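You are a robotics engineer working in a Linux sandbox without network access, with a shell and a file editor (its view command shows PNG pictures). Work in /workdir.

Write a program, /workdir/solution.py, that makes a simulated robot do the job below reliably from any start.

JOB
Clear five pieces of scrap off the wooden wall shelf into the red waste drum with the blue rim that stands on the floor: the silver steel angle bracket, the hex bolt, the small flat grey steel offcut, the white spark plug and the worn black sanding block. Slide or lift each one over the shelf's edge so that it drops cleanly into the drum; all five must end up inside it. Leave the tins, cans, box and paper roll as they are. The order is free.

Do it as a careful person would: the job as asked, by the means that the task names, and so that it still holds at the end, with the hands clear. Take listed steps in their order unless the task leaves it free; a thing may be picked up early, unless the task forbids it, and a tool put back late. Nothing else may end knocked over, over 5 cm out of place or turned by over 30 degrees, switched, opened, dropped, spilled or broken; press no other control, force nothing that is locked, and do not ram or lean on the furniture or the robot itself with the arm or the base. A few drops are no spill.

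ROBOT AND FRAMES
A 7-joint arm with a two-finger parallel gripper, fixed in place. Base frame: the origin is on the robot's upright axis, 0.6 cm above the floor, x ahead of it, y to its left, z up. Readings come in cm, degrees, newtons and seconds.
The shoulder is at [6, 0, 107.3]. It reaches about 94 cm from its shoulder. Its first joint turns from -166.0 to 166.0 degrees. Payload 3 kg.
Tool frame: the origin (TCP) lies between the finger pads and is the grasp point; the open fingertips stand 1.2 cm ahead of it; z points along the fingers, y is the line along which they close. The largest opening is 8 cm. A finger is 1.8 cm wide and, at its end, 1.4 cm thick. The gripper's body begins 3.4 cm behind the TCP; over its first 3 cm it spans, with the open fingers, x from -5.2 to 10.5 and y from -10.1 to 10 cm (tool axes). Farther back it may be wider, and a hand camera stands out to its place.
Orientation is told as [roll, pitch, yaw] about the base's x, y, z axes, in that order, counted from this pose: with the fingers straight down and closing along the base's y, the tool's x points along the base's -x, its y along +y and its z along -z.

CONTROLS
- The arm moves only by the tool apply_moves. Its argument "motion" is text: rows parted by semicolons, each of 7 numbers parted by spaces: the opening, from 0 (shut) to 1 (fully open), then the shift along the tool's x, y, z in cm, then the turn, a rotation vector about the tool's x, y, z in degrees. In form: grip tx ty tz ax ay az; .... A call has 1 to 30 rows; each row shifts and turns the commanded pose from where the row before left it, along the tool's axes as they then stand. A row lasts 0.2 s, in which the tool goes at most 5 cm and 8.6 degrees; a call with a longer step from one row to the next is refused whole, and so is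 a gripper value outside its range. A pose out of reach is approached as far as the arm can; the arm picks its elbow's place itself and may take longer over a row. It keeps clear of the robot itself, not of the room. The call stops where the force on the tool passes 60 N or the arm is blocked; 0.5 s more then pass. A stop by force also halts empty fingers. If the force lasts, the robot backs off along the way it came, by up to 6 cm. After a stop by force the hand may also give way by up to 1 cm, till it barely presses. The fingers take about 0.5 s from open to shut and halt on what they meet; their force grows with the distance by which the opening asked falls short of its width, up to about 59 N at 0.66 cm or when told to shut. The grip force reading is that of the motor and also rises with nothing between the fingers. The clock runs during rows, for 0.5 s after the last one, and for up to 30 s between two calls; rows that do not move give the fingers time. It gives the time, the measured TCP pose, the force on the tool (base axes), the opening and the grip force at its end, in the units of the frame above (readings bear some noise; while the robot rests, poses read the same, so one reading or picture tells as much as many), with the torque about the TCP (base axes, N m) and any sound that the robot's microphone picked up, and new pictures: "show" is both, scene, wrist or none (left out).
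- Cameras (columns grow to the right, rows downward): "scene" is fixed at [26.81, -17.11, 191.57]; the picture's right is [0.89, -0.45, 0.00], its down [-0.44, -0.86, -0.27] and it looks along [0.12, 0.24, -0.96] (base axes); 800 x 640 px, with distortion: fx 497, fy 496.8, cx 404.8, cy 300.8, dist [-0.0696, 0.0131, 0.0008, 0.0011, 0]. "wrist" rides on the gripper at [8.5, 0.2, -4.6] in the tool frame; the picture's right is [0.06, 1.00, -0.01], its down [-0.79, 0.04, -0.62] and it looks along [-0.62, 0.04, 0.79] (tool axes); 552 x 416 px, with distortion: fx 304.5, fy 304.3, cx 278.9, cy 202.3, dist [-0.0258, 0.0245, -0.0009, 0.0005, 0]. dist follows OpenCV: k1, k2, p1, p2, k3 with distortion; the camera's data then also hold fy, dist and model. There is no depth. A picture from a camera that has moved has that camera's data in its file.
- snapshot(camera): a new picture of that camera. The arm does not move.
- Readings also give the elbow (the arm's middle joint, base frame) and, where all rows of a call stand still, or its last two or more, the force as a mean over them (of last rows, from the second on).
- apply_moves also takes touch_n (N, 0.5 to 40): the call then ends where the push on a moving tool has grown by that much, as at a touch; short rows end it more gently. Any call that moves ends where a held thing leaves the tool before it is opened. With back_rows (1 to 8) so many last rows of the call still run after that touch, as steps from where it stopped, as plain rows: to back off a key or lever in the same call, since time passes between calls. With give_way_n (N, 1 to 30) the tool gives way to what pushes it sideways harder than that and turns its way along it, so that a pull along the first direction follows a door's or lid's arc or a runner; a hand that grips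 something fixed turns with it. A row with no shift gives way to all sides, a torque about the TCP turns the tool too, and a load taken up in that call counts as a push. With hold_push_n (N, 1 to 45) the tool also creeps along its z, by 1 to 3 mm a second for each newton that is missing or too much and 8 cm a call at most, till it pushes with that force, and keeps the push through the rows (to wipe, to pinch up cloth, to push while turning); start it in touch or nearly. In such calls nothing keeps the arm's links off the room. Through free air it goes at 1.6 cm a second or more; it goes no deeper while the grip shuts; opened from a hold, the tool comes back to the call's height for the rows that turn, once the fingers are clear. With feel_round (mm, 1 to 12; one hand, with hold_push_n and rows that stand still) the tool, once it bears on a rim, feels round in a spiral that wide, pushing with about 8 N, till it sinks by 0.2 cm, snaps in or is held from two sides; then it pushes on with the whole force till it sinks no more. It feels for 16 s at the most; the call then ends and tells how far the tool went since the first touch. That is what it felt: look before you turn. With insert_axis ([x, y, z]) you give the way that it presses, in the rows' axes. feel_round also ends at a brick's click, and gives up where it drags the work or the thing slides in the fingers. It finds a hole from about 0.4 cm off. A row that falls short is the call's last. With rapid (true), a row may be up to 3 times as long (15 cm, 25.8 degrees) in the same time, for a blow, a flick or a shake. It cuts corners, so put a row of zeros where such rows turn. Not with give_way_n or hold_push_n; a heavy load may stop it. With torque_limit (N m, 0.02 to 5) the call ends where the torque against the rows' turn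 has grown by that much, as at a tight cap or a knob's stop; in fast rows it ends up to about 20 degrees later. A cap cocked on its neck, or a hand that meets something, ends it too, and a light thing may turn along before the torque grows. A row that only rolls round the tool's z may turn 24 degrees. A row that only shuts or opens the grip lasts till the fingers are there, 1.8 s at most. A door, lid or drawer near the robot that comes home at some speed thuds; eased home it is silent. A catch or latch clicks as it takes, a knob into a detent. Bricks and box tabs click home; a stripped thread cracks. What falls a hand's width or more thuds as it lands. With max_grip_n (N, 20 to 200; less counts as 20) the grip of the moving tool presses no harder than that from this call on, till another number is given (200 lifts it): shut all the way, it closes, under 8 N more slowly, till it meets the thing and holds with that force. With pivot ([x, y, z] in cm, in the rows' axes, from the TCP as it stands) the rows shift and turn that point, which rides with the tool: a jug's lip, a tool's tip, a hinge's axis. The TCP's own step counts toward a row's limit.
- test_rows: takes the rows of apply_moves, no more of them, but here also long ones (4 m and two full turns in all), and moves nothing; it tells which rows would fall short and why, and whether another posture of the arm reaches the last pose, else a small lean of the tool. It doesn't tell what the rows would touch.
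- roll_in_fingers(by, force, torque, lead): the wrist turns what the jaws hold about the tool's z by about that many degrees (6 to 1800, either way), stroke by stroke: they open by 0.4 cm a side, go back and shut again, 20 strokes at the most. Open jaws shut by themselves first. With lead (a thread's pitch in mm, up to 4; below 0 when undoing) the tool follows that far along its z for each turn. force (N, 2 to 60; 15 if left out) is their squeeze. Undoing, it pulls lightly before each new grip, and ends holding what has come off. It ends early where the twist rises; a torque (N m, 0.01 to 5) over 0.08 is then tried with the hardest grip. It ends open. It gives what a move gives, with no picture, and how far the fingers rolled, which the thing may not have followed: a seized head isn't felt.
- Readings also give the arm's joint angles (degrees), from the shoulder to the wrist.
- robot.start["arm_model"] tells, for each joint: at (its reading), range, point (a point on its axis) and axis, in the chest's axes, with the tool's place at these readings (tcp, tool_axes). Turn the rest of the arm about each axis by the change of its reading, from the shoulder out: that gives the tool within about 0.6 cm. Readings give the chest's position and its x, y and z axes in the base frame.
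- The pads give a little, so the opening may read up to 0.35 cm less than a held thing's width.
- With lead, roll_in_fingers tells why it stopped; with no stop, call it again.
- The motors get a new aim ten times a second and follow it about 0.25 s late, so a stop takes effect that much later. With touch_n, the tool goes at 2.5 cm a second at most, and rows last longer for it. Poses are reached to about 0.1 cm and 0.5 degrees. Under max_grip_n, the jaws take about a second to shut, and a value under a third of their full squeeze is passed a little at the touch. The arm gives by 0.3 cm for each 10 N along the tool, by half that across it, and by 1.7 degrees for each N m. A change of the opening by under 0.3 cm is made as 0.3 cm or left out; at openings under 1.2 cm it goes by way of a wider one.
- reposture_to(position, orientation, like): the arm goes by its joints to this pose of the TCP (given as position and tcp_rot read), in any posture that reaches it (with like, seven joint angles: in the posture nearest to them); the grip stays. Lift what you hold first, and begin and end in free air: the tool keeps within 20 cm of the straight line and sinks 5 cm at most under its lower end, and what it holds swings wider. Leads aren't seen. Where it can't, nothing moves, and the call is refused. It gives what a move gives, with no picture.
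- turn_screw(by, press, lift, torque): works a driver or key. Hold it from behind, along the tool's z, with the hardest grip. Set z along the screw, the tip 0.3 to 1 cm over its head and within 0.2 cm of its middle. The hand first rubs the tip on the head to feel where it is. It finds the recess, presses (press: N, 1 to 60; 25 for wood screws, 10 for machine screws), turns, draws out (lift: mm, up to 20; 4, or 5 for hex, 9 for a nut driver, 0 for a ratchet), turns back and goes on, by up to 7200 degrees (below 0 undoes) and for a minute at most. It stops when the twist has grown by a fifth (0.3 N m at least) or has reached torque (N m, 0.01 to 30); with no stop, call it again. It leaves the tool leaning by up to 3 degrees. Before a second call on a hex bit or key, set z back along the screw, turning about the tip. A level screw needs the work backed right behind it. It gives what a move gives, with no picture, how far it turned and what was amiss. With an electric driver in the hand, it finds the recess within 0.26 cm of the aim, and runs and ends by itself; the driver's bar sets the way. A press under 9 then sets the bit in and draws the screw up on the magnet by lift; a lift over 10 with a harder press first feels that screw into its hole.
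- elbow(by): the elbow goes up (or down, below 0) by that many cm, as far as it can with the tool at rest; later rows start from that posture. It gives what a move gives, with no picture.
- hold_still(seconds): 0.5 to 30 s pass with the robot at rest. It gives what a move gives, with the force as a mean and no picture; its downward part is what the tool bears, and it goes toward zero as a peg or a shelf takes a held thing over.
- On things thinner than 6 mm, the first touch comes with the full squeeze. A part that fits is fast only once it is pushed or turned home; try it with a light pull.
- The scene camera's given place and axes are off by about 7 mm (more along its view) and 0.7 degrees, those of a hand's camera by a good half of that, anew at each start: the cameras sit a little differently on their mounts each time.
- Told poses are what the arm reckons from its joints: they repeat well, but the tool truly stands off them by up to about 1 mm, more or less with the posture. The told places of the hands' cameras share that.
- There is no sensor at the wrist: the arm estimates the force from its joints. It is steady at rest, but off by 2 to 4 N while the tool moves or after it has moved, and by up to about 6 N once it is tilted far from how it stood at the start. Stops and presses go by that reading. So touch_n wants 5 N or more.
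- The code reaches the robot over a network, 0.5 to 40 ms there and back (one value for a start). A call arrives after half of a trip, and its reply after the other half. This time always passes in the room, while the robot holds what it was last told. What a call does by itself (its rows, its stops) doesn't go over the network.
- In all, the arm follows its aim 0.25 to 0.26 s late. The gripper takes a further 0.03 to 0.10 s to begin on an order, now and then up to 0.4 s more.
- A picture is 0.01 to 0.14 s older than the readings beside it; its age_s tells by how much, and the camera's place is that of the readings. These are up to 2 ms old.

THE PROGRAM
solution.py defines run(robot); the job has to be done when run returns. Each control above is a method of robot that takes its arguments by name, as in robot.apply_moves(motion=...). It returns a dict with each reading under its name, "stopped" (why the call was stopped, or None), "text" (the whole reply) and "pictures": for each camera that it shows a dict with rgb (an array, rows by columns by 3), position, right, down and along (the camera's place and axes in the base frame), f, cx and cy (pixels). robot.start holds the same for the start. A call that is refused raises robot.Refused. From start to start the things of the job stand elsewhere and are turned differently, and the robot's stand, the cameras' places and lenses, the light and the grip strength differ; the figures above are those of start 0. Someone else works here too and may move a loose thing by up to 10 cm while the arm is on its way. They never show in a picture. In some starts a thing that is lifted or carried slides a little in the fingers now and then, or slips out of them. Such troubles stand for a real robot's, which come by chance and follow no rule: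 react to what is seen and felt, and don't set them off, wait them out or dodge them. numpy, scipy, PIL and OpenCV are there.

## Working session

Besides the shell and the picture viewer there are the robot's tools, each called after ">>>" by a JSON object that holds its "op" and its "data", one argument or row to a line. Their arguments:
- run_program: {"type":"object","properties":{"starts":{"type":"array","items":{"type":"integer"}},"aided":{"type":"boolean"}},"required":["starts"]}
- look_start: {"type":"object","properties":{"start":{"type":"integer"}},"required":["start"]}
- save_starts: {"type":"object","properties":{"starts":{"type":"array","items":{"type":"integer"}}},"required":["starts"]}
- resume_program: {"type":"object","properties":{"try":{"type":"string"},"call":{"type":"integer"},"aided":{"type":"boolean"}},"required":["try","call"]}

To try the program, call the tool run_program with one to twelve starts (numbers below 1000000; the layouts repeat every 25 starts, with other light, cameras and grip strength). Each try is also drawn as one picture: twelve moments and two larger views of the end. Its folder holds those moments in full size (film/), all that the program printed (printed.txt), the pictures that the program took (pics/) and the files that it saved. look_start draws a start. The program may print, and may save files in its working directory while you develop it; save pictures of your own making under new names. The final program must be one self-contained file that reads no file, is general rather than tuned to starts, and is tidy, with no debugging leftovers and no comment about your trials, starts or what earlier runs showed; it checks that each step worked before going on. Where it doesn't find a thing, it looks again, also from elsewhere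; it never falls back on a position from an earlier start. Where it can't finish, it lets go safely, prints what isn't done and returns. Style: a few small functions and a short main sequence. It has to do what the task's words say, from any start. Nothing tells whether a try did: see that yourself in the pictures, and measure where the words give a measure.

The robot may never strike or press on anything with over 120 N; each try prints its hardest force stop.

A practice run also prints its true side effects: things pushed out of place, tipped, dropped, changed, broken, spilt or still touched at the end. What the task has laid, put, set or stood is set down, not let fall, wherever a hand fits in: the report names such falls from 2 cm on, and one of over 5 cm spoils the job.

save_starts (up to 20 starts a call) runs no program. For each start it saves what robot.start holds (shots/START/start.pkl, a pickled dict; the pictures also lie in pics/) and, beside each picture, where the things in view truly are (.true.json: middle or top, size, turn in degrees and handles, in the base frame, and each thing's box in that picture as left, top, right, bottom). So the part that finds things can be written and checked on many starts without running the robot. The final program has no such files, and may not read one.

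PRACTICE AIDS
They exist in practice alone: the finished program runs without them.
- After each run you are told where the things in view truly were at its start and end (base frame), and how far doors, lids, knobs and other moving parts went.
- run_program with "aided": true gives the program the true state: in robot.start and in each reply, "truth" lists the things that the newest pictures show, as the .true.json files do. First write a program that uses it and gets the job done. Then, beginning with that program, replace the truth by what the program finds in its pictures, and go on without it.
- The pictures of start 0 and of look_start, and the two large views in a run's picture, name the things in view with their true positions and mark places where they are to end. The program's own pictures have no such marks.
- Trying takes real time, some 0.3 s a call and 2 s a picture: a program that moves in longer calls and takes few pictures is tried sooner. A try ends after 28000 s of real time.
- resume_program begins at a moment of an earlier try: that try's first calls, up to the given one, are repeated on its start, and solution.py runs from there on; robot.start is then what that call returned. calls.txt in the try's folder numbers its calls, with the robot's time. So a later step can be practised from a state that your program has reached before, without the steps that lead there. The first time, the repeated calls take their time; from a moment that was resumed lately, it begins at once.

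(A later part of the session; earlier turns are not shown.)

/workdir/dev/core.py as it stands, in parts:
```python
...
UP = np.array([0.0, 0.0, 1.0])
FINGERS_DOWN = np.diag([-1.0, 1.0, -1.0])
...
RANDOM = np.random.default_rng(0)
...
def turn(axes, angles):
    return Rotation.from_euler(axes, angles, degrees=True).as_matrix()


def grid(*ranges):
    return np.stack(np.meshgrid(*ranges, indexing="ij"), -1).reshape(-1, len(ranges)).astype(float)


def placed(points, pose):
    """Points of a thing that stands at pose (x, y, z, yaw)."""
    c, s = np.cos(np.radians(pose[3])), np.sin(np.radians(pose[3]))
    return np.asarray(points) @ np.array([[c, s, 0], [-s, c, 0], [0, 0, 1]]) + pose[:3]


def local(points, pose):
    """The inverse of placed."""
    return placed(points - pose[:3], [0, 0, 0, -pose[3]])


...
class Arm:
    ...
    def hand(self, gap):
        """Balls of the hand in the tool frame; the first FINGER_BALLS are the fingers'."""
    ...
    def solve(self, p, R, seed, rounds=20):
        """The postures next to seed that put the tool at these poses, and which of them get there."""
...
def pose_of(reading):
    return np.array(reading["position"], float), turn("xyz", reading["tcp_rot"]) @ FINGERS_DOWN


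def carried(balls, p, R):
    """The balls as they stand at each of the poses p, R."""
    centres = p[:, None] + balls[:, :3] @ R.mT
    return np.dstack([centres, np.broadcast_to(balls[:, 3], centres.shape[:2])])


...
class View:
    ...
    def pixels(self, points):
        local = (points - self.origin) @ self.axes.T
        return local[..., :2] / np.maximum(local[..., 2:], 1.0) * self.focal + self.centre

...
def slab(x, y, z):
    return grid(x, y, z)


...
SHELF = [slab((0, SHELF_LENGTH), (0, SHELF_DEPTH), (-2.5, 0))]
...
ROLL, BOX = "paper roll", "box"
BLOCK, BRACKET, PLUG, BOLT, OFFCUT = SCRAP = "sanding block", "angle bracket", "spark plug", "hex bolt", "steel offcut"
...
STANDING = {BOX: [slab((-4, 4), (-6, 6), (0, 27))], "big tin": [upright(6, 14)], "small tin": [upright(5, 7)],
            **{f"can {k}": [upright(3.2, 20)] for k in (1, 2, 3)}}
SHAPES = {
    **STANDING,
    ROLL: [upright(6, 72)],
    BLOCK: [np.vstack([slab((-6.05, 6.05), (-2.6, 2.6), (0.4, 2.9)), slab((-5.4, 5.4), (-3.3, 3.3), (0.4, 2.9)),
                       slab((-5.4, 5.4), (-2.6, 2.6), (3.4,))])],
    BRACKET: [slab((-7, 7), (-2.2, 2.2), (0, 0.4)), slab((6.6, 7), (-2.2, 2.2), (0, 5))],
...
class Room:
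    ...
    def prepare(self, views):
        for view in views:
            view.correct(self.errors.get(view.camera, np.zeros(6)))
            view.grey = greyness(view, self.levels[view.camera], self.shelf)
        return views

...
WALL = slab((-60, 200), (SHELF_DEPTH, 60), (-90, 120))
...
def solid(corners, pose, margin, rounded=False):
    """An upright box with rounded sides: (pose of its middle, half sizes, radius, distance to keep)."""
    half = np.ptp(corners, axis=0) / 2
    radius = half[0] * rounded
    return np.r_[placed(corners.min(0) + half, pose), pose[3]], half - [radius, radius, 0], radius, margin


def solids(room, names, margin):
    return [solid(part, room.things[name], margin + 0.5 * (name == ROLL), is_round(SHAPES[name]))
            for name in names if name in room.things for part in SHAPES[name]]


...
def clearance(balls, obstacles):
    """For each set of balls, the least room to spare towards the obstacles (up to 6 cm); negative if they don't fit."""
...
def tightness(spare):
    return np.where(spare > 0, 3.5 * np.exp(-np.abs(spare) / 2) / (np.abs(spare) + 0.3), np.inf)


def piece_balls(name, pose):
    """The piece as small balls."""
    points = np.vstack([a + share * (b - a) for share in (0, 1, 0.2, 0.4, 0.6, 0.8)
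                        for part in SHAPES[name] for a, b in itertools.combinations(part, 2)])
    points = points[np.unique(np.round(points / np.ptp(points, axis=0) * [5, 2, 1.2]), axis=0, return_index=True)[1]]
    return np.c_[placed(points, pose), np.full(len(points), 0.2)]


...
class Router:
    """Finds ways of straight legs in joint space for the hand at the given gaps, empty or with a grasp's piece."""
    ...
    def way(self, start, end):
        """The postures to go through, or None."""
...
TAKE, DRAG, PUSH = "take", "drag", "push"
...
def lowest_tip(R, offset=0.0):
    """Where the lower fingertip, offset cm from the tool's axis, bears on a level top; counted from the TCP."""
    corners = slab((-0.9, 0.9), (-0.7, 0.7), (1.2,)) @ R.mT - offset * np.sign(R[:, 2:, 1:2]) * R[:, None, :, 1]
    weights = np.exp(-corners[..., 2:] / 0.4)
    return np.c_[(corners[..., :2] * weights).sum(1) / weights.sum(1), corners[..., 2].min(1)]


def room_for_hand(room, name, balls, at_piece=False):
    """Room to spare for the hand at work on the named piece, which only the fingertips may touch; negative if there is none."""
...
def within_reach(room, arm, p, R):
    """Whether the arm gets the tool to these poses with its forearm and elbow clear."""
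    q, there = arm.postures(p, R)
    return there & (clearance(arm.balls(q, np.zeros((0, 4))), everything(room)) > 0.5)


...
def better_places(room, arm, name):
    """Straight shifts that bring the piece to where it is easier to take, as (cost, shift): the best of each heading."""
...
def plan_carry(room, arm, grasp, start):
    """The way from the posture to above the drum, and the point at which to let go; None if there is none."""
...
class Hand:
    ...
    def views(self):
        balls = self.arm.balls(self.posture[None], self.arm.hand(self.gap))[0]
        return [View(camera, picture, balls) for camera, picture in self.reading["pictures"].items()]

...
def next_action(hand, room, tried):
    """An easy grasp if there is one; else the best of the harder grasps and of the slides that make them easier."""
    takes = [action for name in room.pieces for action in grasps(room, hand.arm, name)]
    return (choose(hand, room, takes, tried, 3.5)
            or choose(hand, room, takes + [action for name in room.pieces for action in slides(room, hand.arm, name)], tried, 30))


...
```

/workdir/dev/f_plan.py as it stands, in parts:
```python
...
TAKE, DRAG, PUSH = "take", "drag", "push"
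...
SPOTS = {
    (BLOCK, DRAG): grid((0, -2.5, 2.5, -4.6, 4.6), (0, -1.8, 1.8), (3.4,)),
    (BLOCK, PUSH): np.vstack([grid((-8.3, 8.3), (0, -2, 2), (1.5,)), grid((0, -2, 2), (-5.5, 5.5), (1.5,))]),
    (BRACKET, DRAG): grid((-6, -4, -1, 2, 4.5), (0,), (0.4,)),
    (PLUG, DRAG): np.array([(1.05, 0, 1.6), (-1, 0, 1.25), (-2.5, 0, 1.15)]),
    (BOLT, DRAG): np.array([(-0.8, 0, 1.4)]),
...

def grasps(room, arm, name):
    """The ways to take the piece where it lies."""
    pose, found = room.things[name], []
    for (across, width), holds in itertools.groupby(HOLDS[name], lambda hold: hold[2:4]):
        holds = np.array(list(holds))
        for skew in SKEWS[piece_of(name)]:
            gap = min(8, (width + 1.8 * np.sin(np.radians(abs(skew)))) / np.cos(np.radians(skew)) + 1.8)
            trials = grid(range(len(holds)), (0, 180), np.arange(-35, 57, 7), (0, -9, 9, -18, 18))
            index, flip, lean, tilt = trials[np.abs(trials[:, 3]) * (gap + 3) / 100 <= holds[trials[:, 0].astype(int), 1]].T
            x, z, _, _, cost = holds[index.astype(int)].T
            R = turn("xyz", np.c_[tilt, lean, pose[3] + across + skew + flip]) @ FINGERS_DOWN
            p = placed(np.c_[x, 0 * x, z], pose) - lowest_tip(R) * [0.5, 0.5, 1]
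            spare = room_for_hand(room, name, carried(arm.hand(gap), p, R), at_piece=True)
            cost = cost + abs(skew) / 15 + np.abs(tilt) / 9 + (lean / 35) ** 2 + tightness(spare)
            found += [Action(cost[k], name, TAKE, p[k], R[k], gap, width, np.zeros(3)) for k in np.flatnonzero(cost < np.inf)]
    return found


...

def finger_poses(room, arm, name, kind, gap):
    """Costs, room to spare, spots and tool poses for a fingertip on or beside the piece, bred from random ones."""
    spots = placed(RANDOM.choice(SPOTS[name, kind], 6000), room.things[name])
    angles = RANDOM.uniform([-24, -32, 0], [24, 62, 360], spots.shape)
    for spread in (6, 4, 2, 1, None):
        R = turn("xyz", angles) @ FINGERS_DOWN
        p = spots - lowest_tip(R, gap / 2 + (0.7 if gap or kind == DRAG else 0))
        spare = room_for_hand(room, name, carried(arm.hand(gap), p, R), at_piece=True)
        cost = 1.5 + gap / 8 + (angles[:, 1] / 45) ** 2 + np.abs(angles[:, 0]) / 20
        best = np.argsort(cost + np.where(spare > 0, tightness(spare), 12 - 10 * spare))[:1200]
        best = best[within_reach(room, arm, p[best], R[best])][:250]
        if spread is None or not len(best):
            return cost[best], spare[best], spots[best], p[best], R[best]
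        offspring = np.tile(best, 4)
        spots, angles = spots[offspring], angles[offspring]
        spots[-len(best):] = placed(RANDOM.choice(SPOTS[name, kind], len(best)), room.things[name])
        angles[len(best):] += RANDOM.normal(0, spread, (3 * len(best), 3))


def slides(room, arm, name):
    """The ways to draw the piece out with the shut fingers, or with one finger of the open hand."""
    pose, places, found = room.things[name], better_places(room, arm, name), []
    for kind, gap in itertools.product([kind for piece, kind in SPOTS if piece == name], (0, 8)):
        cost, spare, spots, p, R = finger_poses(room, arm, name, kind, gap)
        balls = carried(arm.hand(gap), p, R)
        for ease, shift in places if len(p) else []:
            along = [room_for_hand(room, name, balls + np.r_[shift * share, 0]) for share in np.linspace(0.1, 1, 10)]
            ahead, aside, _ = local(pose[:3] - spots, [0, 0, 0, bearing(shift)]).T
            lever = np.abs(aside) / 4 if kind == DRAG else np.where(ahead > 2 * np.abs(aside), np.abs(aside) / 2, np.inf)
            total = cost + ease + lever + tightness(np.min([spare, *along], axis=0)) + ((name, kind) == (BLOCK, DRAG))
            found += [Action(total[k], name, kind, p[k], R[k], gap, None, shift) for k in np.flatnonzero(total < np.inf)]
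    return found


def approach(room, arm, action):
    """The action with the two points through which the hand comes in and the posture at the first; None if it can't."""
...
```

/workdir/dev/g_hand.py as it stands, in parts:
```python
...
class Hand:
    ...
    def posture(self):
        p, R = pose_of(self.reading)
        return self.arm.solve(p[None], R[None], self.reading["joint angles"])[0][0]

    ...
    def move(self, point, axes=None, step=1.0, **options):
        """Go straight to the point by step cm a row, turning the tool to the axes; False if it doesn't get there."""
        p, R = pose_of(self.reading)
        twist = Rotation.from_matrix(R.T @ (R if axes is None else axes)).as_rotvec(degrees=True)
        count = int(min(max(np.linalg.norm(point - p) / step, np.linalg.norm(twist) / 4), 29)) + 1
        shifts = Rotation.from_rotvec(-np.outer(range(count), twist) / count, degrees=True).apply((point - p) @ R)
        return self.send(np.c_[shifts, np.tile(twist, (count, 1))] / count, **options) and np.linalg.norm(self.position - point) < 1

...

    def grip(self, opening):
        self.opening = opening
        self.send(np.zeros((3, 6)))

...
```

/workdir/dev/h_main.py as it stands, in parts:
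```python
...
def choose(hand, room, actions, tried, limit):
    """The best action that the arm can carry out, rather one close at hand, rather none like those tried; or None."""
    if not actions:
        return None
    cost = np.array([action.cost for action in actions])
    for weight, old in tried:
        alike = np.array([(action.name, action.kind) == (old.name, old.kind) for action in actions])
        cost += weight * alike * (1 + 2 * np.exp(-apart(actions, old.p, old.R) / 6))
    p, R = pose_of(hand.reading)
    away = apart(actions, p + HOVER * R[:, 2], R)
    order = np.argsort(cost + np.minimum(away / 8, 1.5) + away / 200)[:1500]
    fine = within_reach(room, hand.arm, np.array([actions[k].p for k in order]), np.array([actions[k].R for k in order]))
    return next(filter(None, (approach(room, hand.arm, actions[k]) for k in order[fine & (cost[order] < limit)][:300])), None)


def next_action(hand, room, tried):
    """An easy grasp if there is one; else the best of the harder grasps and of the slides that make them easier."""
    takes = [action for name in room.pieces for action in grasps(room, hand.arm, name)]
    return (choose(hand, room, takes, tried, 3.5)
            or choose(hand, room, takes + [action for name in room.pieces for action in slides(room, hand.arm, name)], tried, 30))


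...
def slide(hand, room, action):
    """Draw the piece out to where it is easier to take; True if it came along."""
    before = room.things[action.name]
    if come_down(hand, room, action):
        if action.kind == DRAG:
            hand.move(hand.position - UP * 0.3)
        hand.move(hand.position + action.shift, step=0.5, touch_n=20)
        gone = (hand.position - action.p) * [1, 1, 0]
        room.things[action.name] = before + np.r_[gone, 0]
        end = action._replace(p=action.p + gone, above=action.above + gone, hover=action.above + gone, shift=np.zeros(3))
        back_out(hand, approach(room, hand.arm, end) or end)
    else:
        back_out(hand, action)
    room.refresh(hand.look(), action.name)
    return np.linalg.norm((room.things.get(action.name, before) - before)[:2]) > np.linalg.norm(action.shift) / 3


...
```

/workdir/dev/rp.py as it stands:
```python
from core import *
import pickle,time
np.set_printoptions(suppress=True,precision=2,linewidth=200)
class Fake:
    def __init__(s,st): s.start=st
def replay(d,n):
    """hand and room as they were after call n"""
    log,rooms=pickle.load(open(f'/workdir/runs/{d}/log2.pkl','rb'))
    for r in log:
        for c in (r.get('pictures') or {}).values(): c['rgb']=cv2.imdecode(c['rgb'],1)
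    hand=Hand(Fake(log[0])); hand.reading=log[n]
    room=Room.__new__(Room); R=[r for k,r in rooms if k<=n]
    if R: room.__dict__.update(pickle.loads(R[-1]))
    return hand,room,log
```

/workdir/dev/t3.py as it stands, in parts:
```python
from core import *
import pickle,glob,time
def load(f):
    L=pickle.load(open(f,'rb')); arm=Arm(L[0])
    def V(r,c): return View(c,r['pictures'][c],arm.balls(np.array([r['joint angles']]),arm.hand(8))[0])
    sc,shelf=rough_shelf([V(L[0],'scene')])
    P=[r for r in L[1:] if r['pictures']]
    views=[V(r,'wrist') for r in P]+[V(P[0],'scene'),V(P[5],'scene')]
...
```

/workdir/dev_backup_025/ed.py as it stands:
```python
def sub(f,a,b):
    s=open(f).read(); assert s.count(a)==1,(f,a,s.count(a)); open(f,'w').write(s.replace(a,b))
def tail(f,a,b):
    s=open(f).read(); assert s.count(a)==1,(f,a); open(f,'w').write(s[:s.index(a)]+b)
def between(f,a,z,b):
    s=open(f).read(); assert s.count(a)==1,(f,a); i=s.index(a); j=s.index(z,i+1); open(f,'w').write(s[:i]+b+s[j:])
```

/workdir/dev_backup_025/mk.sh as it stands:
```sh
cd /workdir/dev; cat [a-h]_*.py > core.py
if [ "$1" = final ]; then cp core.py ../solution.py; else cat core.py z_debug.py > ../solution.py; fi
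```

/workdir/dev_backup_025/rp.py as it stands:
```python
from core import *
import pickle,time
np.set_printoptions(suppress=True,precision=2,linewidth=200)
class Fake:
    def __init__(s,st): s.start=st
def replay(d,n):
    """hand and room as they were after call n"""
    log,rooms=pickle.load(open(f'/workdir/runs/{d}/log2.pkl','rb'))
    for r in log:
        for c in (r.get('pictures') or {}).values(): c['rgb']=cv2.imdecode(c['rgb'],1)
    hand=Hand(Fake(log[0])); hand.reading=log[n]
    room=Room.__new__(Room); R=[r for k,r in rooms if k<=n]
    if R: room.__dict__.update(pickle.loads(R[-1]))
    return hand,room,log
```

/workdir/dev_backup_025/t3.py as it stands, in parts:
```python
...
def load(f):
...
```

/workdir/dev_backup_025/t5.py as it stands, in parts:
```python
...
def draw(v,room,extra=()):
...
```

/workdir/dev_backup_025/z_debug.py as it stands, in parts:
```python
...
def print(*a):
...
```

```bash
cd /workdir/dev && cat > syn.py <<'E'
import sys,pickle,time,copy
from core import *
import core
np.set_printoptions(suppress=True, precision=1, linewidth=200)
L=pickle.load(open('layouts.pkl','rb')); hand,_,_=pickle.load(open('rooms/15.pkl','rb'))
def loc(r,p): return np.r_[local(p[:3],r.shelf),(p[3]-r.shelf[3]+180)%360-180]
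def glob_(r,p): return np.r_[placed(p[:3],r.shelf),p[3]+r.shelf[3]]
def gap(room,n): return clearance(piece_balls(n,room.things[n])[None],solids(room,set(room.things)-{n},0)+[solid(WALL,room.shelf,0)])[0]
def make(seed):
    rng=np.random.default_rng(seed); A,B=L[rng.integers(25)],L[rng.integers(25)]
    room=copy.deepcopy(B); room.things={}; room.surveyed=True; room.left=list(SCRAP)
    for n in [*STANDING,ROLL,PLUG,BOLT]:
        for k in range(100):
            room.things[n]=glob_(room,loc(A,A.things[n])+rng.uniform(-1,1,4)*([2,2.5,0,10] if n in STANDING else [.5,.5,0,5]))
            if gap(room,n)>.2: break
    for n,lo,hi in ((BLOCK,(30,2),(50,28)),(BRACKET,(100,3),(129,25)),(OFFCUT,(85,1),(112,23))):
        while True:
            room.things[n]=glob_(room,np.r_[rng.uniform(lo,hi),0,rng.uniform(0,360)])
            if gap(room,n)>.6 and np.linalg.norm(room.things[n][:2]-[6,0])<89: break
    return room
def picture(room,acts=()):
    im=np.full((330,900,3),255,np.uint8); P=lambda x:(local(x,room.shelf)[:,:2]*[6,-6]+[30,220]).astype(np.int32)
    for n,parts,p in [('',SHELF,room.shelf)]+[(n,SHAPES[n],p) for n,p in room.things.items()]:
        for part in parts: cv2.polylines(im,[cv2.convexHull(P(placed(part,p)))],True,(0,0,255) if n in SCRAP else (0,0,0),1,cv2.LINE_AA)
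    return im
if __name__=='__main__':
  if sys.argv[1]=='gaps':
    for n in SCRAP: print(n,sorted(round(gap(r,n),1) for r in L.values())[:12])
    sys.exit()
  for seed in eval(sys.argv[1]):
    room=make(seed); tried=[]; o=[]; t=time.time()
    for _ in range(16):
        a=next_action(hand,room,tried)
        if a is None: break
        sp=room_for_hand(room,a.name,carried(hand.arm.hand(a.gap),a.p[None],a.R[None]))[0]; ok=True
        if a.cost>4:
            q=hand.arm.solve(a.above[None],a.R[None],a.posture)[0][0]
            ok=Router(room,hand.arm,[8,a.gap]).way(hand.posture,a.posture) is not None and (a.kind!=TAKE or plan_carry(room,hand.arm,a,q) is not None)
        if a.cost>9 or not ok: o.append('%s %s %.0f sp%.1f%s'%(a.kind,a.name[-6:],a.cost,sp,'' if ok else ' NOWAY'))
        tried.append((.1 if ok else 1.2,a))
        if not ok: continue
        if a.kind==TAKE: del room.things[a.name]
        else: room.things[a.name]=room.things[a.name]+np.r_[a.shift,0]
    if o or room.pieces: print(seed,'STUCK' if room.pieces else 'ok',[(n,loc(room,room.things[n])[[0,1,3]].round().tolist(),round(np.linalg.norm(room.things[n][:2]-[6,0]))) for n in room.pieces],o[:5],flush=True)
E
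export OMP_NUM_THREADS=1 OPENBLAS_NUM_THREADS=1; python syn.py gaps | sed 's/np.float64//g'; (timeout 550 python syn.py 'range(0,50)' > o1.txt 2>&1 &  timeout 550 python syn.py 'range(50,100)' > o2.txt 2>&1; wait); cat o1.txt o2.txt | cut -c1-250
```

```text
sanding block [(-0.4), (2.5), (3.0), (3.2), (3.3), (3.7), (3.7), (3.8), (3.9), (4.3), (4.3), (5.3)]
angle bracket [(1.5), (1.7), (1.7), (1.9), (2.0), (2.1), (2.1), (2.3), (2.3), (2.5), (2.6), (2.6)]
spark plug [(2.5), (2.6), (2.9), (2.9), (2.9), (3.4), (3.6), (3.7), (4.4), (4.4), (4.5), (4.8)]
hex bolt [(0.9), (1.3), (2.2), (2.9), (3.0), (3.2), (3.4), (3.5), (3.8), (4.1), (4.2), (5.0)]
steel offcut [(0.8), (1.3), (1.3), (2.0), (2.1), (2.2), (2.5), (2.6), (2.7), (2.8), (2.9), (2.9)]
6 STUCK [('steel offcut', [107.0, 22.0, 54.0], 85)] []
27 ok [] ['drag k plug 7 sp0.6 NOWAY', 'drag k plug 7 sp0.6 NOWAY']
45 ok [] ['drag offcut 11 sp0.5']
57 ok [] ['drag offcut 5 sp2.0 NOWAY', 'drag offcut 5 sp2.1 NOWAY']
58 ok [] ['drag  block 9 sp1.1']
64 ok [] ['drag  block 9 sp1.4']
82 STUCK [('spark plug', [77.0, 12.0, -88.0], 60)] []
85 STUCK [('spark plug', [78.0, 13.0, -80.0], 67)] []
91 ok [] ['take  block 4 sp1.0 NOWAY']
```

```bash
cd /workdir/dev && cat > t26.py <<'E'
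from syn import *
I=[]
for seed in map(int,sys.argv[1:]):
    room=make(seed); I.append(picture(room)[:250])
cv2.imwrite('../pics/sheet.png',np.vstack(I))
E
python t26.py 6 82 85 27
```

```text
(no output)
```

View /workdir/pics/sheet.png

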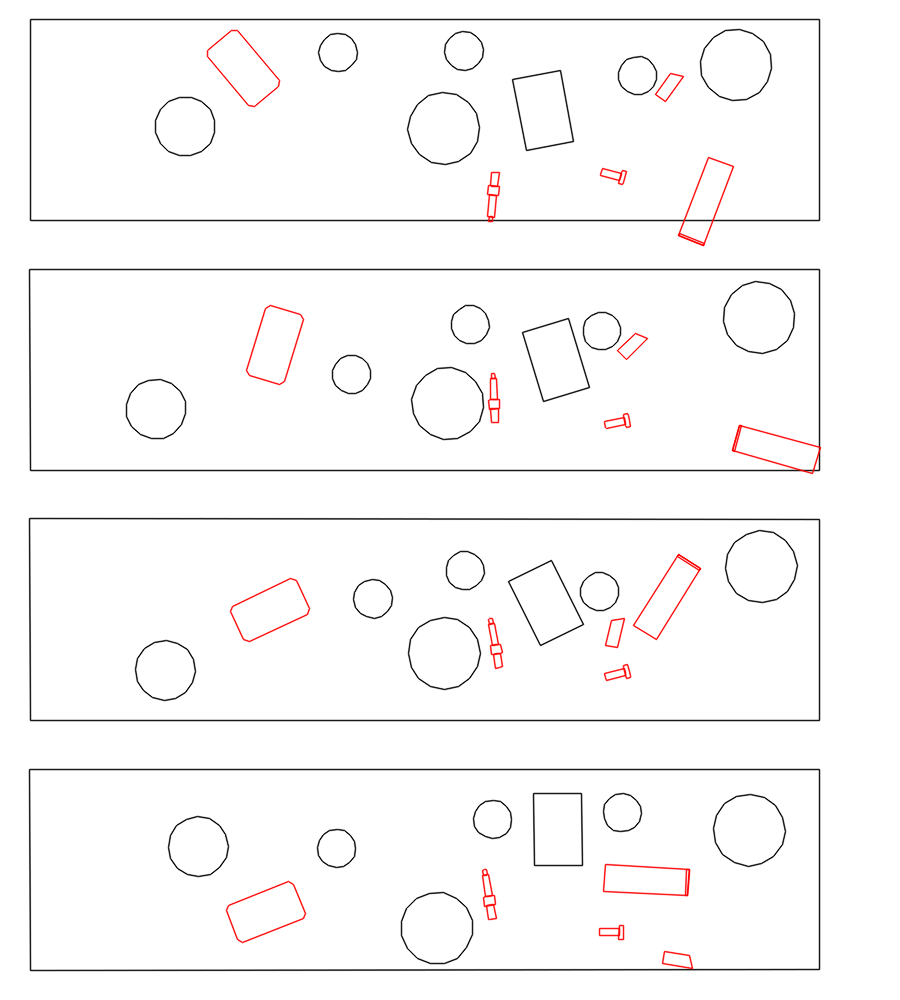

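```bash
cd /workdir/dev && cat > t27.py <<'E'
from syn import *
arm=hand.arm
for seed,name,S in ((6,OFFCUT,[(-2.2,0,.3),(-1.7,0,.3),(1.4,0,.3)]),(82,PLUG,[(3.5,0,1.3),(1.05,0,1.6),(-2.5,0,1.15)]),(85,PLUG,[(3.5,0,1.3),(1.05,0,1.6)]),(-13,OFFCUT,[(-1.7,0,.3),(1.4,0,.3),(1.9,-.4,.3)])):
    room=make(seed) if seed>0 else copy.deepcopy(L[-seed])
    for n in room.pieces:
        if n!=name: del room.things[n]
    print(seed,'places',len(better_places(room,arm,name)))
    for s in S:
      for gap in (0,8):
        A=RANDOM.uniform([-45,-40,0],[45,70,360],(20000,3)); spot=placed(s,room.things[name])
        for sp in (6,3,2,1,0):
            R=turn('xyz',A)@FINGERS_DOWN; p=spot-lowest_tip(R,gap/2+.7)
            spare=room_for_hand(room,name,carried(arm.hand(gap),p,R),True); k=np.argsort(-spare)[:1500]; top=spare[k[0]]; k=k[within_reach(room,arm,p[k],R[k])][:300]
            if sp: A=np.vstack([A[k]]+[A[k]+RANDOM.normal(0,sp,(len(k),3)) for _ in range(4)])
        print('  ',s,gap,'best any %.1f'%top,'reachable %.1f'%spare[k[0]],A[k[0]]-[0,0,room.shelf[3]])
E
python t27.py
```

```text
6 places 14
   (-2.2, 0, 0.3) 0 best any 0.1 reachable 0.1 [-19.2  50.7 260.2]
   (-2.2, 0, 0.3) 8 best any 0.8 reachable 0.8 [ 42.3 -33.1  73.3]
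   (-1.7, 0, 0.3) 0 best any 0.1 reachable 0.1 [ 27.5  11.8 358.9]
   (-1.7, 0, 0.3) 8 best any 0.5 reachable 0.5 [ 41.  -32.4  70.9]
   (1.4, 0, 0.3) 0 best any -1.9 reachable -2.0 [ 28.    6.2 359.6]
   (1.4, 0, 0.3) 8 best any -0.8 reachable -0.8 [-30.2  57.5 252.4]
82 places 12
   (3.5, 0, 1.3) 0 best any 0.6 reachable 0.6 [-36.7 -21.8 189. ]
   (3.5, 0, 1.3) 8 best any 1.6 reachable 1.6 [-49.   61.9 267.5]
   (1.05, 0, 1.6) 0 best any -0.3 reachable -0.3 [-34.4  56.6 263.1]
   (1.05, 0, 1.6) 8 best any -0.1 reachable -0.1 [-25.   65.2 292.3]
   (-2.5, 0, 1.15) 0 best any -1.7 reachable -1.7 [  1.1   8.5 341.8]
   (-2.5, 0, 1.15) 8 best any -1.1 reachable -1.1 [ -2.6   0.9 408.8]
85 places 12
   (3.5, 0, 1.3) 0 best any 1.4 reachable 1.4 [  1.5  58.2 299. ]
   (3.5, 0, 1.3) 8 best any 1.5 reachable 1.5 [-43.   63.9 273.3]
   (1.05, 0, 1.6) 0 best any -0.0 reachable -0.0 [-34.4  58.  265.8]
   (1.05, 0, 1.6) 8 best any -0.4 reachable -0.4 [-16.9  64.5 301. ]
-13 places 14Traceback (most recent call last):
  File "/workdir/dev/t27.py", line 13, in <module>
    spare=room_for_hand(room,name,carried(arm.hand(gap),p,R),True); k=np.argsort(-spare)[:1500]; top=spare[k[0]]; k=k[within_reach(room,arm,p[k],R[k])][:300]
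  File "/workdir/dev/core.py", line 810, in room_for_hand
    fits = clearance(balls, solids(room, set(room.pieces) - {name}, 0.3)) > 0
           ~~~~~~~~~^^^^^^^^^^^^^^^^^^^^^^^^^^^^^^^^^^^^^^^^^^^^^^^^^^^^^
  File "/workdir/dev/core.py", line 631, in clearance
    bounds = slab(*[((axis - size).min(), (axis + size).max()) for axis in (px, py, pz)])
                     ~~~~~~~~~~~~~~~~~^^
    return umr_minimum(a, axis, None, out, keepdims, initial, where)
ValueError: zero-size array to reduction operation minimum which has no identity
```

```bash
cd /workdir/dev && python - <<'E'
from ed import *
between('f_plan.py','    (BRACKET, DRAG)','}\n','''    (BRACKET, DRAG): grid((-6.2, -4, -1, 2, 4.5), (0, -1.3, 1.3), (0.4,)),
    (PLUG, DRAG): np.array([(3.4, 0, 1.35), (1.05, 0, 1.6), (-1, 0, 1.25), (-2.8, 0, 1.1)]),
    (BOLT, DRAG): np.array([(-1.5, 0, 1.25), (-0.6, 0, 1.4), (1.65, 0, 2.1)]),
    (OFFCUT, DRAG): grid((-2.1, -1.4, -0.2, 1, 1.7), (-0.4, 0, 0.4), (0.3,)),
''')
sub('f_plan.py','''def grasps(room''','''def first_within_reach(room, arm, p, R, order, count):
    """The first count of the poses, taken in that order, that are within reach."""
    found = []
    for batch in np.split(order, range(2 * count, len(order), 2 * count)):
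        if len(batch) and len(found) < count:
            found += list(batch[within_reach(room, arm, p[batch], R[batch])])
    return np.array(found[:count], int)


def grasps(room''')
between('f_plan.py','def finger_poses','def slides','''def finger_poses(room, arm, name, kind, gap):
    """Costs, room to spare, spots and tool poses for a fingertip on or beside the piece, bred from random ones."""
    pose, choices = room.things[name], SPOTS[name, kind]
    spots, angles = RANDOM.choice(choices, 6000), RANDOM.uniform([-36, -34, 0], [36, 62, 360], (6000, 3))
    for spread in (7, 5, 3, 2, 1, None):
        R = turn("xyz", angles) @ FINGERS_DOWN
        p = placed(spots, pose) - lowest_tip(R, gap / 2 + (0.7 if gap or kind == DRAG else 0))
        spare = room_for_hand(room, name, carried(arm.hand(gap), p, R), at_piece=True)
        off_middle = (spots[:, :2] / (np.abs(choices[:, :2]).max(0) + 0.3)) ** 2
        cost = 1.5 + gap / 8 + (angles[:, 1] / 45) ** 2 + np.abs(angles[:, 0]) / 20 + (kind == DRAG) * off_middle.sum(1)
        best = first_within_reach(room, arm, p, R, np.argsort(cost + np.where(spare > 0, tightness(spare), 12 - 10 * spare)), 250)
        if spread is None or not len(best):
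            return cost[best], spare[best], placed(spots[best], pose), p[best], R[best]
        offspring = np.tile(best, 4)
        spots, angles = spots[offspring], angles[offspring]
        spots[-len(best):] = RANDOM.choice(choices, len(best))
        angles[len(best):] += RANDOM.normal(0, spread, (3 * len(best), 3))


''')
between('h_main.py','    order = np.argsort(cost + np.minimum','def next_action','''    order = np.argsort(cost + np.minimum(away / 8, 1.5) + away / 200)
    poses = np.array([action.p for action in actions]), np.array([action.R for action in actions])
    order = first_within_reach(room, hand.arm, *poses, order[cost[order] < limit], 300)
    return next(filter(None, (approach(room, hand.arm, actions[k]) for k in order)), None)


''')
E
sh mk.sh; export OMP_NUM_THREADS=1 OPENBLAS_NUM_THREADS=1; python t13.py 13 | tail -1;  (timeout 540 python syn.py '[6,82,85,27,57]+list(range(100,160))' > o1.txt 2>&1 &  timeout 540 python syn.py 'range(160,230)' > o2.txt 2>&1; wait); cat o1.txt o2.txt | cut -c1-250; grep -n "STEP\|failed\|REFRESH t" ../runs/025_start13/debug.txt | tail -24 | cut -c1-200
```

```text
steel offcut   at [107.92  22.26] n=0  | slides 39 drag 22.6 8
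6 ok [] ['drag offcut 10 sp0.3']
82 ok [] ['drag k plug 10 sp1.0']
27 ok [] ['drag k plug 7 sp1.5 NOWAY', 'drag k plug 7 sp1.4 NOWAY', 'drag k plug 7 sp1.4 NOWAY', 'drag k plug 8 sp0.5 NOWAY']
57 ok [] ['drag offcut 5 sp1.5 NOWAY', 'drag offcut 5 sp1.7 NOWAY', 'drag offcut 6 sp1.1 NOWAY']
106 STUCK [('steel offcut', [88.0, 22.0, 134.0], 72)] []
123 ok [] ['drag k plug 6 sp1.3 NOWAY', 'drag k plug 6 sp1.9 NOWAY', 'drag k plug 7 sp1.3 NOWAY']
127 ok [] ['drag  block 11 sp1.2']
147 ok [] ['drag  block 12 sp1.1']
207 STUCK [('steel offcut', [97.0, 22.0, -121.0], 69)] []
219 ok [] ['drag k plug 4 sp2.3 NOWAY', 'drag k plug 4 sp2.1 NOWAY', 'take k plug 7 sp0.8 NOWAY']
137:REFRESH t0.1 ['steel offcut d=[0.35 0.01 0.75] agree 0.76 err [0.12 0.18]', 'angle bracket gone']
138:STEP t2.0 drag steel offcut cost 11.1 at [ 2.6 -4.8  2.2] z [-0.54  0.57] cam 124 gap 8.0 spare 0.3 SHIFT [  5.13 -14.1 ]
149:REFRESH t0.1 ['steel offcut d=[-0.03  0.03 -0.64] agree 0.77 err [0.09 0.21]']
150:! failed c112 slide drag steel offcut
151:STEP t2.0 drag steel offcut cost 11.0 at [ 2.7 -4.8  2.3] z [-0.56  0.59] cam 121 gap 8.0 spare 0.3 SHIFT [  5.13 -14.1 ]
156:REFRESH t0.1 ['steel offcut d=[ 0.02 -0.01  0.2 ] agree 0.77 err [0.11 0.2 ]']
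157:STEP t1.9 drag steel offcut cost 12.5 at [ 2.7 -4.5  1.8] z [-0.51  0.58] cam 130 gap 8.0 spare 0.2 SHIFT [  5.13 -14.1 ]
168:REFRESH t0.1 ['steel offcut d=[-0.05  0.01 -0.2 ] agree 0.77 err [0.16 0.2 ]']
169:! failed c125 slide drag steel offcut
170:STEP t1.8 drag steel offcut cost 13.3 at [ 2.6 -4.8  2.5] z [-0.58  0.6 ] cam 115 gap 8.0 spare 0.2 SHIFT [  5.13 -14.1 ]
175:REFRESH t0.1 ['steel offcut d=[ 0.03 -0.04  1.03] agree 0.84 err [0.19 0.17]']
176:STEP t1.9 drag steel offcut cost 10.4 at [ 2.5 -4.9  2.1] z [-0.53  0.59] cam 124 gap 8.0 spare 0.3 SHIFT [  5.13 -14.1 ]
181:REFRESH t0.1 ['steel offcut d=[0.03 0.04 0.6 ] agree 0.76 err [0.22 0.2 ]']
182:STEP t1.9 drag steel offcut cost 10.9 at [ 2.5 -4.9  2.1] z [-0.53  0.57] cam 124 gap 8.0 spare 0.3 SHIFT [  5.13 -14.1 ]
193:REFRESH t0.1 ['steel offcut d=[-0.08 -0.05 -1.67] agree 0.77 err [0.14 0.26]']
194:! failed c141 slide drag steel offcut
195:STEP t2.0 drag steel offcut cost 13.2 at [ 2.6 -4.8  2.5] z [-0.56  0.56] cam 118 gap 8.0 spare 0.2 SHIFT [  5.13 -14.1 ]
200:REFRESH t0.1 ['steel offcut d=[ 0.04 -0.02  1.14] agree 0.78 err [0.18 0.23]']
201:STEP t2.0 drag steel offcut cost 12.0 at [ 2.5 -4.8  2.4] z [-0.54  0.58] cam 120 gap 8.0 spare 0.2 SHIFT [  5.13 -14.1 ]
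212:REFRESH t0.1 ['steel offcut d=[ -6.74 -13.2   -3.03] agree 0.82 err [0.14 0.13]']
213:STEP t0.1 take steel offcut cost 0.1 at [-0.3 -0.   1.3] z [-0.06  0.11] cam -63 gap 3.8 spare 4.2 
219:REFRESH t0.2 ['steel offcut d=[-0.27  0.18  0.67] agree 0.83 err [-0.12  0.31]']
220:STEP t0.1 take steel offcut cost 0.1 at [-0.3  0.   1.3] z [-0.06  0.11] cam -62 gap 3.8 spare 4.3 
238:STEP none t0.0
```

```bash
cd /workdir/dev; sed -n '138,148p;157,167p;182,192p;201,211p' ../runs/025_start13/debug.txt | cut -c1-150; grep -h -A14 "STEP.* drag\|STEP.* push" ../runs/02[3-6]*/debug.txt | grep -c "touch_n': 20"; for f in ../runs/02[3-6]*/debug.txt; do awk -v f=$(basename $(dirname $f)) '/^STEP/{s=$0} /touch_n.: 20/{m=1} /^REFRESH t/{if(m){print f, s, $0}; m=0}' $f; done | sed 's/STEP t[0-9.]* //; s/REFRESH t[0-9.]* //; s/agree.*//' | cut -c1-220
```

```text
STEP t2.0 drag steel offcut cost 11.1 at [ 2.6 -4.8  2.2] z [-0.54  0.57] cam 124 gap 8.0 spare 0.3 SHIFT [  5.13 -14.1 ]
 c103 t256.1 rows1 {'touch_n': 10} [106.25   7.46   7.69] F [-0.4, 1.6, 1.2] gap 7.99 0.0  
 c104 t260.8 rows21 {'touch_n': 10} [106.18  16.54   3.22] F [-1.2, 0.4, 0.1] gap 7.99 0.1  
 c105 t262.1 rows4 {'touch_n': 10} [105.03  17.86   2.58] F [-0.1, 0.2, -0.2] gap 7.99 0.1  
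 c106 t265.1 rows11 {'touch_n': 6} [105.06  17.99   2.05] F [0.0, 0.2, 2.4] gap 7.99 0.0 stopped in row 11: TOUCH 
 c107 t265.8 rows1  [105.11  17.99   2.01] F [1.1, 0.6, 4.9] gap 7.99 0.0  
 c108 t272.3 rows30 {'touch_n': 20} [110.16   3.84   1.86] F [-0.1, 2.0, 0.0] gap 7.99 0.2  
 c109 t273.5 rows3  [110.09   3.9    1.87] F [0.1, 2.6, -0.6] gap 7.99 0.1  
 c110 t274.6 rows3  [111.33   2.32   3.15] F [0.7, 1.7, -0.3] gap 7.99 0.1  
 c111 t276.5 rows6  [112.84   0.79   7.72] F [0.4, 1.9, -0.3] gap 7.99 0.0  
 c112 t277.4 rows2 {'show': 'both'} [112.84   0.8    7.69] F [0.5, 2.0, -0.3] gap 7.99 0.0  
STEP t1.9 drag steel offcut cost 12.5 at [ 2.7 -4.5  1.8] z [-0.51  0.58] cam 130 gap 8.0 spare 0.2 SHIFT [  5.13 -14.1 ]
 c116 t285.7 rows2 {'touch_n': 10} [106.55   7.63   7.34] F [-1.2, 0.4, -0.4] gap 7.99 0.0  
 c117 t290.4 rows21 {'touch_n': 10} [106.38  16.67   2.73] F [-1.1, 0.3, -0.5] gap 7.99 0.0  
 c118 t291.7 rows4 {'touch_n': 10} [105.36  17.98   2.38] F [0.4, 0.8, -0.3] gap 7.99 0.1  
 c119 t294.8 rows12 {'touch_n': 6} [105.44  18.04   1.8 ] F [0.0, 0.8, 1.8] gap 7.99 0.1 stopped in row 12: TOUCH 
 c120 t295.5 rows1  [105.41  18.     1.76] F [0.6, 1.0, 4.6] gap 7.99 0.0  
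 c121 t302.0 rows30 {'touch_n': 20} [110.33   3.97   1.55] F [-0.1, 0.6, -0.6] gap 7.99 0.1  
 c122 t303.1 rows3  [110.34   3.98   1.55] F [-0.2, 0.7, -0.5] gap 7.99 0.1  
 c123 t304.3 rows3  [111.46   2.57   2.83] F [1.1, 2.8, -1.0] gap 7.99 0.1  
 c124 t306.0 rows6  [113.07   0.9    7.35] F [0.1, 1.6, -0.7] gap 7.99 0.0  
 c125 t306.9 rows2 {'show': 'both'} [113.04   0.9    7.31] F [0.2, 1.6, -0.4] gap 7.99 0.0  
STEP t1.9 drag steel offcut cost 10.9 at [ 2.5 -4.9  2.1] z [-0.53  0.57] cam 124 gap 8.0 spare 0.3 SHIFT [  5.13 -14.1 ]
 c132 t322.0 rows1 {'touch_n': 10} [106.21   7.54   7.62] F [0.4, 0.3, 0.3] gap 7.99 0.1  
 c133 t326.7 rows21 {'touch_n': 10} [106.25  16.64   3.17] F [0.3, 1.7, 0.4] gap 7.99 0.2  
 c134 t328.1 rows4 {'touch_n': 10} [105.    17.93   2.59] F [-0.9, 1.1, -0.9] gap 7.99 0.1  
 c135 t330.7 rows11 {'touch_n': 6} [105.12  17.94   2.07] F [0.3, 0.7, 2.0] gap 7.99 0.1 stopped in row 11: TOUCH 
 c136 t331.4 rows1  [105.1   18.03   2.01] F [-0.6, 1.7, 4.7] gap 7.99 0.1  
 c137 t338.0 rows30 {'touch_n': 20} [110.05   3.81   1.81] F [1.9, 6.1, 3.7] gap 7.99 0.1  
 c138 t339.1 rows3  [110.05   3.8    1.81] F [1.9, 6.0, 3.6] gap 7.99 0.1  
 c139 t340.2 rows3  [111.32   2.33   3.04] F [-0.1, 1.2, -0.1] gap 7.99 0.0  
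 c140 t342.0 rows6  [112.69   0.78   7.68] F [-0.2, 1.5, -2.0] gap 7.99 0.0  
 c141 t342.9 rows2 {'show': 'both'} [112.68   0.78   7.65] F [-0.2, 1.4, -2.2] gap 7.99 0.0  
STEP t2.0 drag steel offcut cost 12.0 at [ 2.5 -4.8  2.4] z [-0.54  0.58] cam 120 gap 8.0 spare 0.2 SHIFT [  5.13 -14.1 ]
 c145 t352.6 rows1 {'touch_n': 10} [106.17   7.4    7.79] F [-0.3, 1.4, -0.2] gap 7.99 0.1  
 c146 t357.4 rows21 {'touch_n': 10} [106.17  16.51   3.42] F [0.1, 1.1, 0.5] gap 7.99 0.0  
 c147 t358.7 rows4 {'touch_n': 10} [105.02  17.98   2.84] F [0.0, 1.0, -0.9] gap 7.99 0.0  
 c148 t361.5 rows11 {'touch_n': 6} [105.06  17.99   2.24] F [-0.2, 0.4, 1.8] gap 7.99 0.1 stopped in row 11: TOUCH 
 c149 t362.2 rows1  [105.12  18.     2.19] F [0.2, 1.2, 4.9] gap 7.99 0.1  
 c150 t368.8 rows30 {'touch_n': 20} [110.24   4.07   2.12] F [0.3, 2.7, 7.6] gap 7.99 0.0  
 c151 t369.9 rows3  [110.23   3.96   2.14] F [-0.3, 2.6, 7.3] gap 7.99 0.0  
 c152 t371.0 rows3  [111.43   2.58   3.02] F [0.0, 1.5, -0.9] gap 7.99 0.0  
 c153 t372.8 rows6  [112.97   0.91   7.86] F [1.0, 1.5, -1.6] gap 7.99 0.0  
 c154 t373.7 rows2 {'show': 'both'} [112.97   0.91   7.83] F [1.0, 1.6, -1.7] gap 7.99 0.0  
23
023_start3 drag spark plug cost 3.9 at [4.5 3.5 2.9] z [-0.01 -0.04] cam -129 gap 8.0 spare 3.0 SHIFT [ 6.43 -7.66] ['spark plug d=[-7.32 -6.74 -0.2 ] 
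023_start3 drag sanding block cost 6.5 at [ 0.6 -1.2  5.1] z [0.17 0.38] cam -87 gap 0.0 spare 1.0 SHIFT [-5.2 -3. ] ['sanding block d=[-3.    4.56 -7.63] 
023_start8 drag hex bolt cost 2.8 at [-1.7  0.2  2.8] z [0.04 0.23] cam -110 gap 0.0 spare 4.7 SHIFT [-0. -3.] ['hex bolt d=[ -1.17  -0.69 -14.31] 
024_start0 drag spark plug cost 5.5 at [ 2.  -0.1  3.2] z [-0.4   0.16] cam -34 gap 0.0 spare 1.0 SHIFT [ 8.66 -5.  ] ['spark plug d=[  0.04  -1.08 160.58] 
024_start0 drag spark plug cost 4.8 at [5.3 2.1 3.6] z [-0.1  -0.17] cam 20 gap 8.0 spare 2.3 SHIFT [ 8.66 -5.  ] ['spark plug d=[ 3.45 -9.05  0.85] 
024_start1 drag angle bracket cost 4.3 at [-6.8  0.4  1.9] z [-0.11  0.19] cam -83 gap 0.0 spare 2.7 SHIFT [ -9.64 -11.49] ['angle bracket d=[-14.93  -2.32   0.3 ] 
024_start14 drag steel offcut cost 6.7 at [-0.4 -4.7  1.8] z [-0.28  0.15] cam -31 gap 8.0 spare 0.7 SHIFT [ 3.42 -9.4 ] ['steel offcut d=[-4.64 -8.99  0.54] 
024_start6 drag sanding block cost 5.8 at [-4.3 -1.   5. ] z [0.09 0.35] cam -132 gap 0.0 spare 1.7 SHIFT [  5.13 -14.1 ] ['sanding block d=[-4.05 -9.   -1.32] 
024_start9 drag angle bracket cost 3.6 at [-5.6 -0.8  1.7] z [-0.01  0.16] cam -86 gap 0.0 spare 4.6 SHIFT [-3.42 -9.4 ] ['angle bracket d=[-8.9  -3.58  1.55] 
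024_start9 drag sanding block cost 4.7 at [5.5 2.  4.8] z [0.21 0.17] cam -136 gap 0.0 spare 2.2 SHIFT [ 3.42 -9.4 ] ['sanding block d=[-3.69 -0.51 88.93] 
024_start9 drag sanding block cost 4.8 at [ 0.9 -1.7  4.8] z [-0.14 -0.08] cam -161 gap 0.0 spare 1.6 SHIFT [ 3.42 -9.4 ] ['sanding block d=[   0.58   -0.28 -190.29] 
024_start9 drag sanding block cost 5.2 at [-9.1 -1.6  5.2] z [ 0.14 -0.02] cam -145 gap 8.0 spare 3.0 SHIFT [ 3.42 -9.4 ] ['sanding block d=[-0.14  0.15  3.27] 
025_start13 drag steel offcut cost 11.1 at [ 2.6 -4.8  2.2] z [-0.54  0.57] cam 124 gap 8.0 spare 0.3 SHIFT [  5.13 -14.1 ] ['steel offcut d=[-0.03  0.03 -0.64] 
025_start13 drag steel offcut cost 12.5 at [ 2.7 -4.5  1.8] z [-0.51  0.58] cam 130 gap 8.0 spare 0.2 SHIFT [  5.13 -14.1 ] ['steel offcut d=[-0.05  0.01 -0.2 ] 
025_start13 drag steel offcut cost 10.9 at [ 2.5 -4.9  2.1] z [-0.53  0.57] cam 124 gap 8.0 spare 0.3 SHIFT [  5.13 -14.1 ] ['steel offcut d=[-0.08 -0.05 -1.67] 
025_start13 drag steel offcut cost 12.0 at [ 2.5 -4.8  2.4] z [-0.54  0.58] cam 120 gap 8.0 spare 0.2 SHIFT [  5.13 -14.1 ] ['steel offcut d=[ -6.74 -13.2   -3.03] 
025_start4 drag steel offcut cost 3.0 at [ 0.4 -0.7  1.7] z [0.02 0.33] cam -93 gap 0.0 spare 2.8 SHIFT [ 3.42 -9.4 ] ['steel offcut d=[-4.33 -9.21  0.02] 
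026_start17 drag spark plug cost 7.0 at [1.4 0.8 3. ] z [-0.3   0.77] cam 111 gap 0.0 spare 0.9 SHIFT [ 2.05 -5.64] ['spark plug d=[-6.49 -1.47 -0.19] 
026_start18 drag steel offcut cost 5.3 at [ 5.8 -1.3  2.1] z [-0.38  0.21] cam -37 gap 8.0 spare 1.5 SHIFT [ 3.42 -9.4 ] ['steel offcut d=[-4.99 -8.77 -0.94] 
026_start2 drag steel offcut cost 4.3 at [-2.9 -4.2  1.7] z [-0.12 -0.02] cam 178 gap 8.0 spare 2.3 SHIFT [ 3.42 -9.4 ] ['steel offcut d=[-3.8  -9.27 -0.03] 
026_start21 drag spark plug cost 2.7 at [0.9 0.7 3.1] z [-0.07  0.38] cam -79 gap 0.0 spare 3.0 SHIFT [ 2.05 -5.64] ['spark plug d=[-3.05 -5.05 -0.2 ] 
026_start22 drag steel offcut cost 5.2 at [0.3 0.9 1.9] z [-0.08  0.75] cam 87 gap 0.0 spare 1.4 SHIFT [  0. -10.] ['steel offcut d=[-6.55 -7.26 -1.44] 
026_start23 drag spark plug cost 3.8 at [5.5 1.4 2.9] z [0.05 0.01] cam -156 gap 8.0 spare 2.9 SHIFT [ 2.05 -5.64] ['spark plug d=[-2.07 -5.61 -1.69] 
```

```bash
cd /workdir/dev; cat > t28.py <<'E'
from rp import *
for d,ns in (('025_start13',(106,119,135,148)),):
  for n in ns:
    hand,room,log=replay(d,n); p,R=pose_of(hand.reading); pose=room.things[OFFCUT].copy()
    T=[t for r in log[:n] for t in r.get('truth') or [] if t['name']=='steel offcut'][-1]; est=pose.copy(); pose[:2]=T['centre'][:2]
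    C=np.vstack([slab((-.9,.9),(s*4,s*5.4),(1.2,)) for s in(1,-1)]); P=local(p+C@R.T,pose); k=np.argsort(P[:,2])[:2]
    print(n,T['size'],'est off',local(est[:3],pose),[(C[i].tolist(),P[i].round(2).tolist()) for i in k])
v=[v for v in room.prepare(replay(d,115)[0].views()) if v.camera=='wrist'][0]
from t5 import draw
c=v.pixels(est[:3]).astype(int); im=draw(v,room)
a=cv2.resize(im[c[1]-50:c[1]+50,c[0]-50:c[0]+50],None,fx=4.16,fy=4.16)
cv2.imwrite('../pics/sheet.png',np.hstack([im,a]))
E
python t28.py
```

```text
106 [4.8, 1.9, 0.3] est off [-0.21  0.06  0.  ] [([-0.9, 5.4, 1.2], [1.06, 0.41, 0.23]), ([-0.9, 4.0, 1.2], [1.3, -0.96, 0.33])]
119 [4.8, 1.9, 0.3] est off [-0.22  0.04  0.  ] [([-0.9, 5.4, 1.2], [1.1, 0.85, 0.29]), ([-0.9, 4.0, 1.2], [1.38, -0.52, 0.31])]
135 [4.8, 1.9, 0.3] est off [-0.26  0.15  0.  ] [([-0.9, 5.4, 1.2], [1.15, 0.52, 0.24]), ([-0.9, 4.0, 1.2], [1.36, -0.86, 0.34])]
148 [4.8, 1.9, 0.3] est off [-0.28  0.1   0.  ] [([-0.9, 5.4, 1.2], [1.08, 0.43, 0.22]), ([-0.9, 4.0, 1.2], [1.27, -0.95, 0.37])]
```

View /workdir/pics/sheet.png

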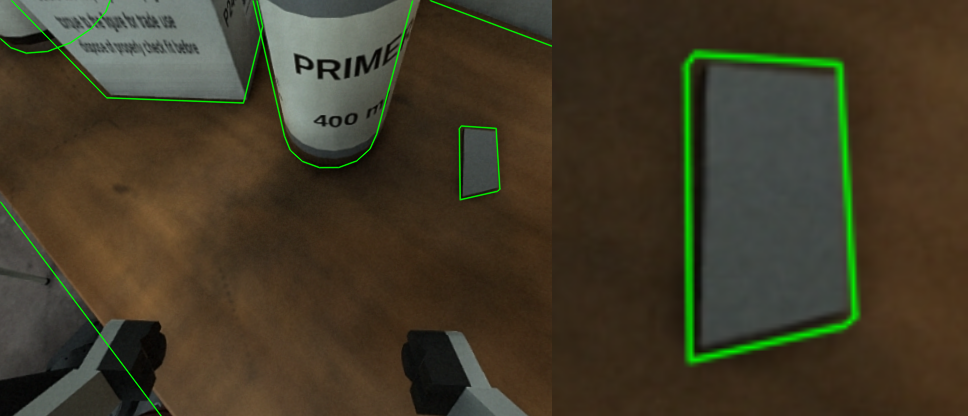

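```bash
cd /workdir/dev && python - <<'E'
from ed import *
sub('h_main.py','''        if action.kind == DRAG:
            hand.move(hand.position - UP * 0.3)
        hand.move(hand.position + action.shift, step=0.5, touch_n=20)
''','''        if action.kind == DRAG:
            hand.press(9)
        hand.move(hand.position + action.shift, step=0.5, touch_n=20)
        hand.move(hand.position + UP * 0.8)
''')
sub('g_hand.py','''    def grip(self, opening):''','''    def press(self, force):
        for _ in range(4):
            if self.reading["contact_force"][2] < force:
                self.move(self.position - UP * 0.2)

    def grip(self, opening):''')
E
sh mk.sh; cat > t29.py <<'E'
from syn import *
for seed in (27,57,219):
    room=make(seed); tried=[]
    for _ in range(8):
        a=next_action(hand,room,tried)
        if a is None: break
        ro=Router(room,hand.arm,[8,a.gap])
        if a.cost>4 and ro.way(hand.posture,a.posture) is None:
            print(seed,a.kind,a.name,a.gap,ro.spare(a.posture[None]),Router(room,hand.arm,[a.gap]).spare(a.posture[None]),a.posture); break
        if a.kind==TAKE: del room.things[a.name]
        else: room.things[a.name]=room.things[a.name]+np.r_[a.shift,0]
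E
python t29.py
```

```text
57 drag steel offcut 8 [4.] [4.] [-41.3  31.4  -1.5  84.9  23.6  69.  -99. ]
219 drag spark plug 8 [2.6] [2.6] [-21.9  12.7  -0.2 110.4   1.9  62.2  17. ]
```

```bash
cd /workdir/dev && sed -i 's/,a.posture); break/,ro.spare(hand.posture[None]),hand.posture,local(hand.position,room.shelf)); break/' t29.py && python t29.py
```

```text
57 drag steel offcut 8 [4.] [4.] [-6.4] [ -8.2  26.3  -1.   55.7   7.2  99.9 -56.7] [65.9 19.4 32.2]
219 drag spark plug 8 [2.6] [2.6] [-6.4] [ -8.2  26.3  -1.   55.7   7.2  99.9 -56.7] [65.9 19.4 32.2]
```

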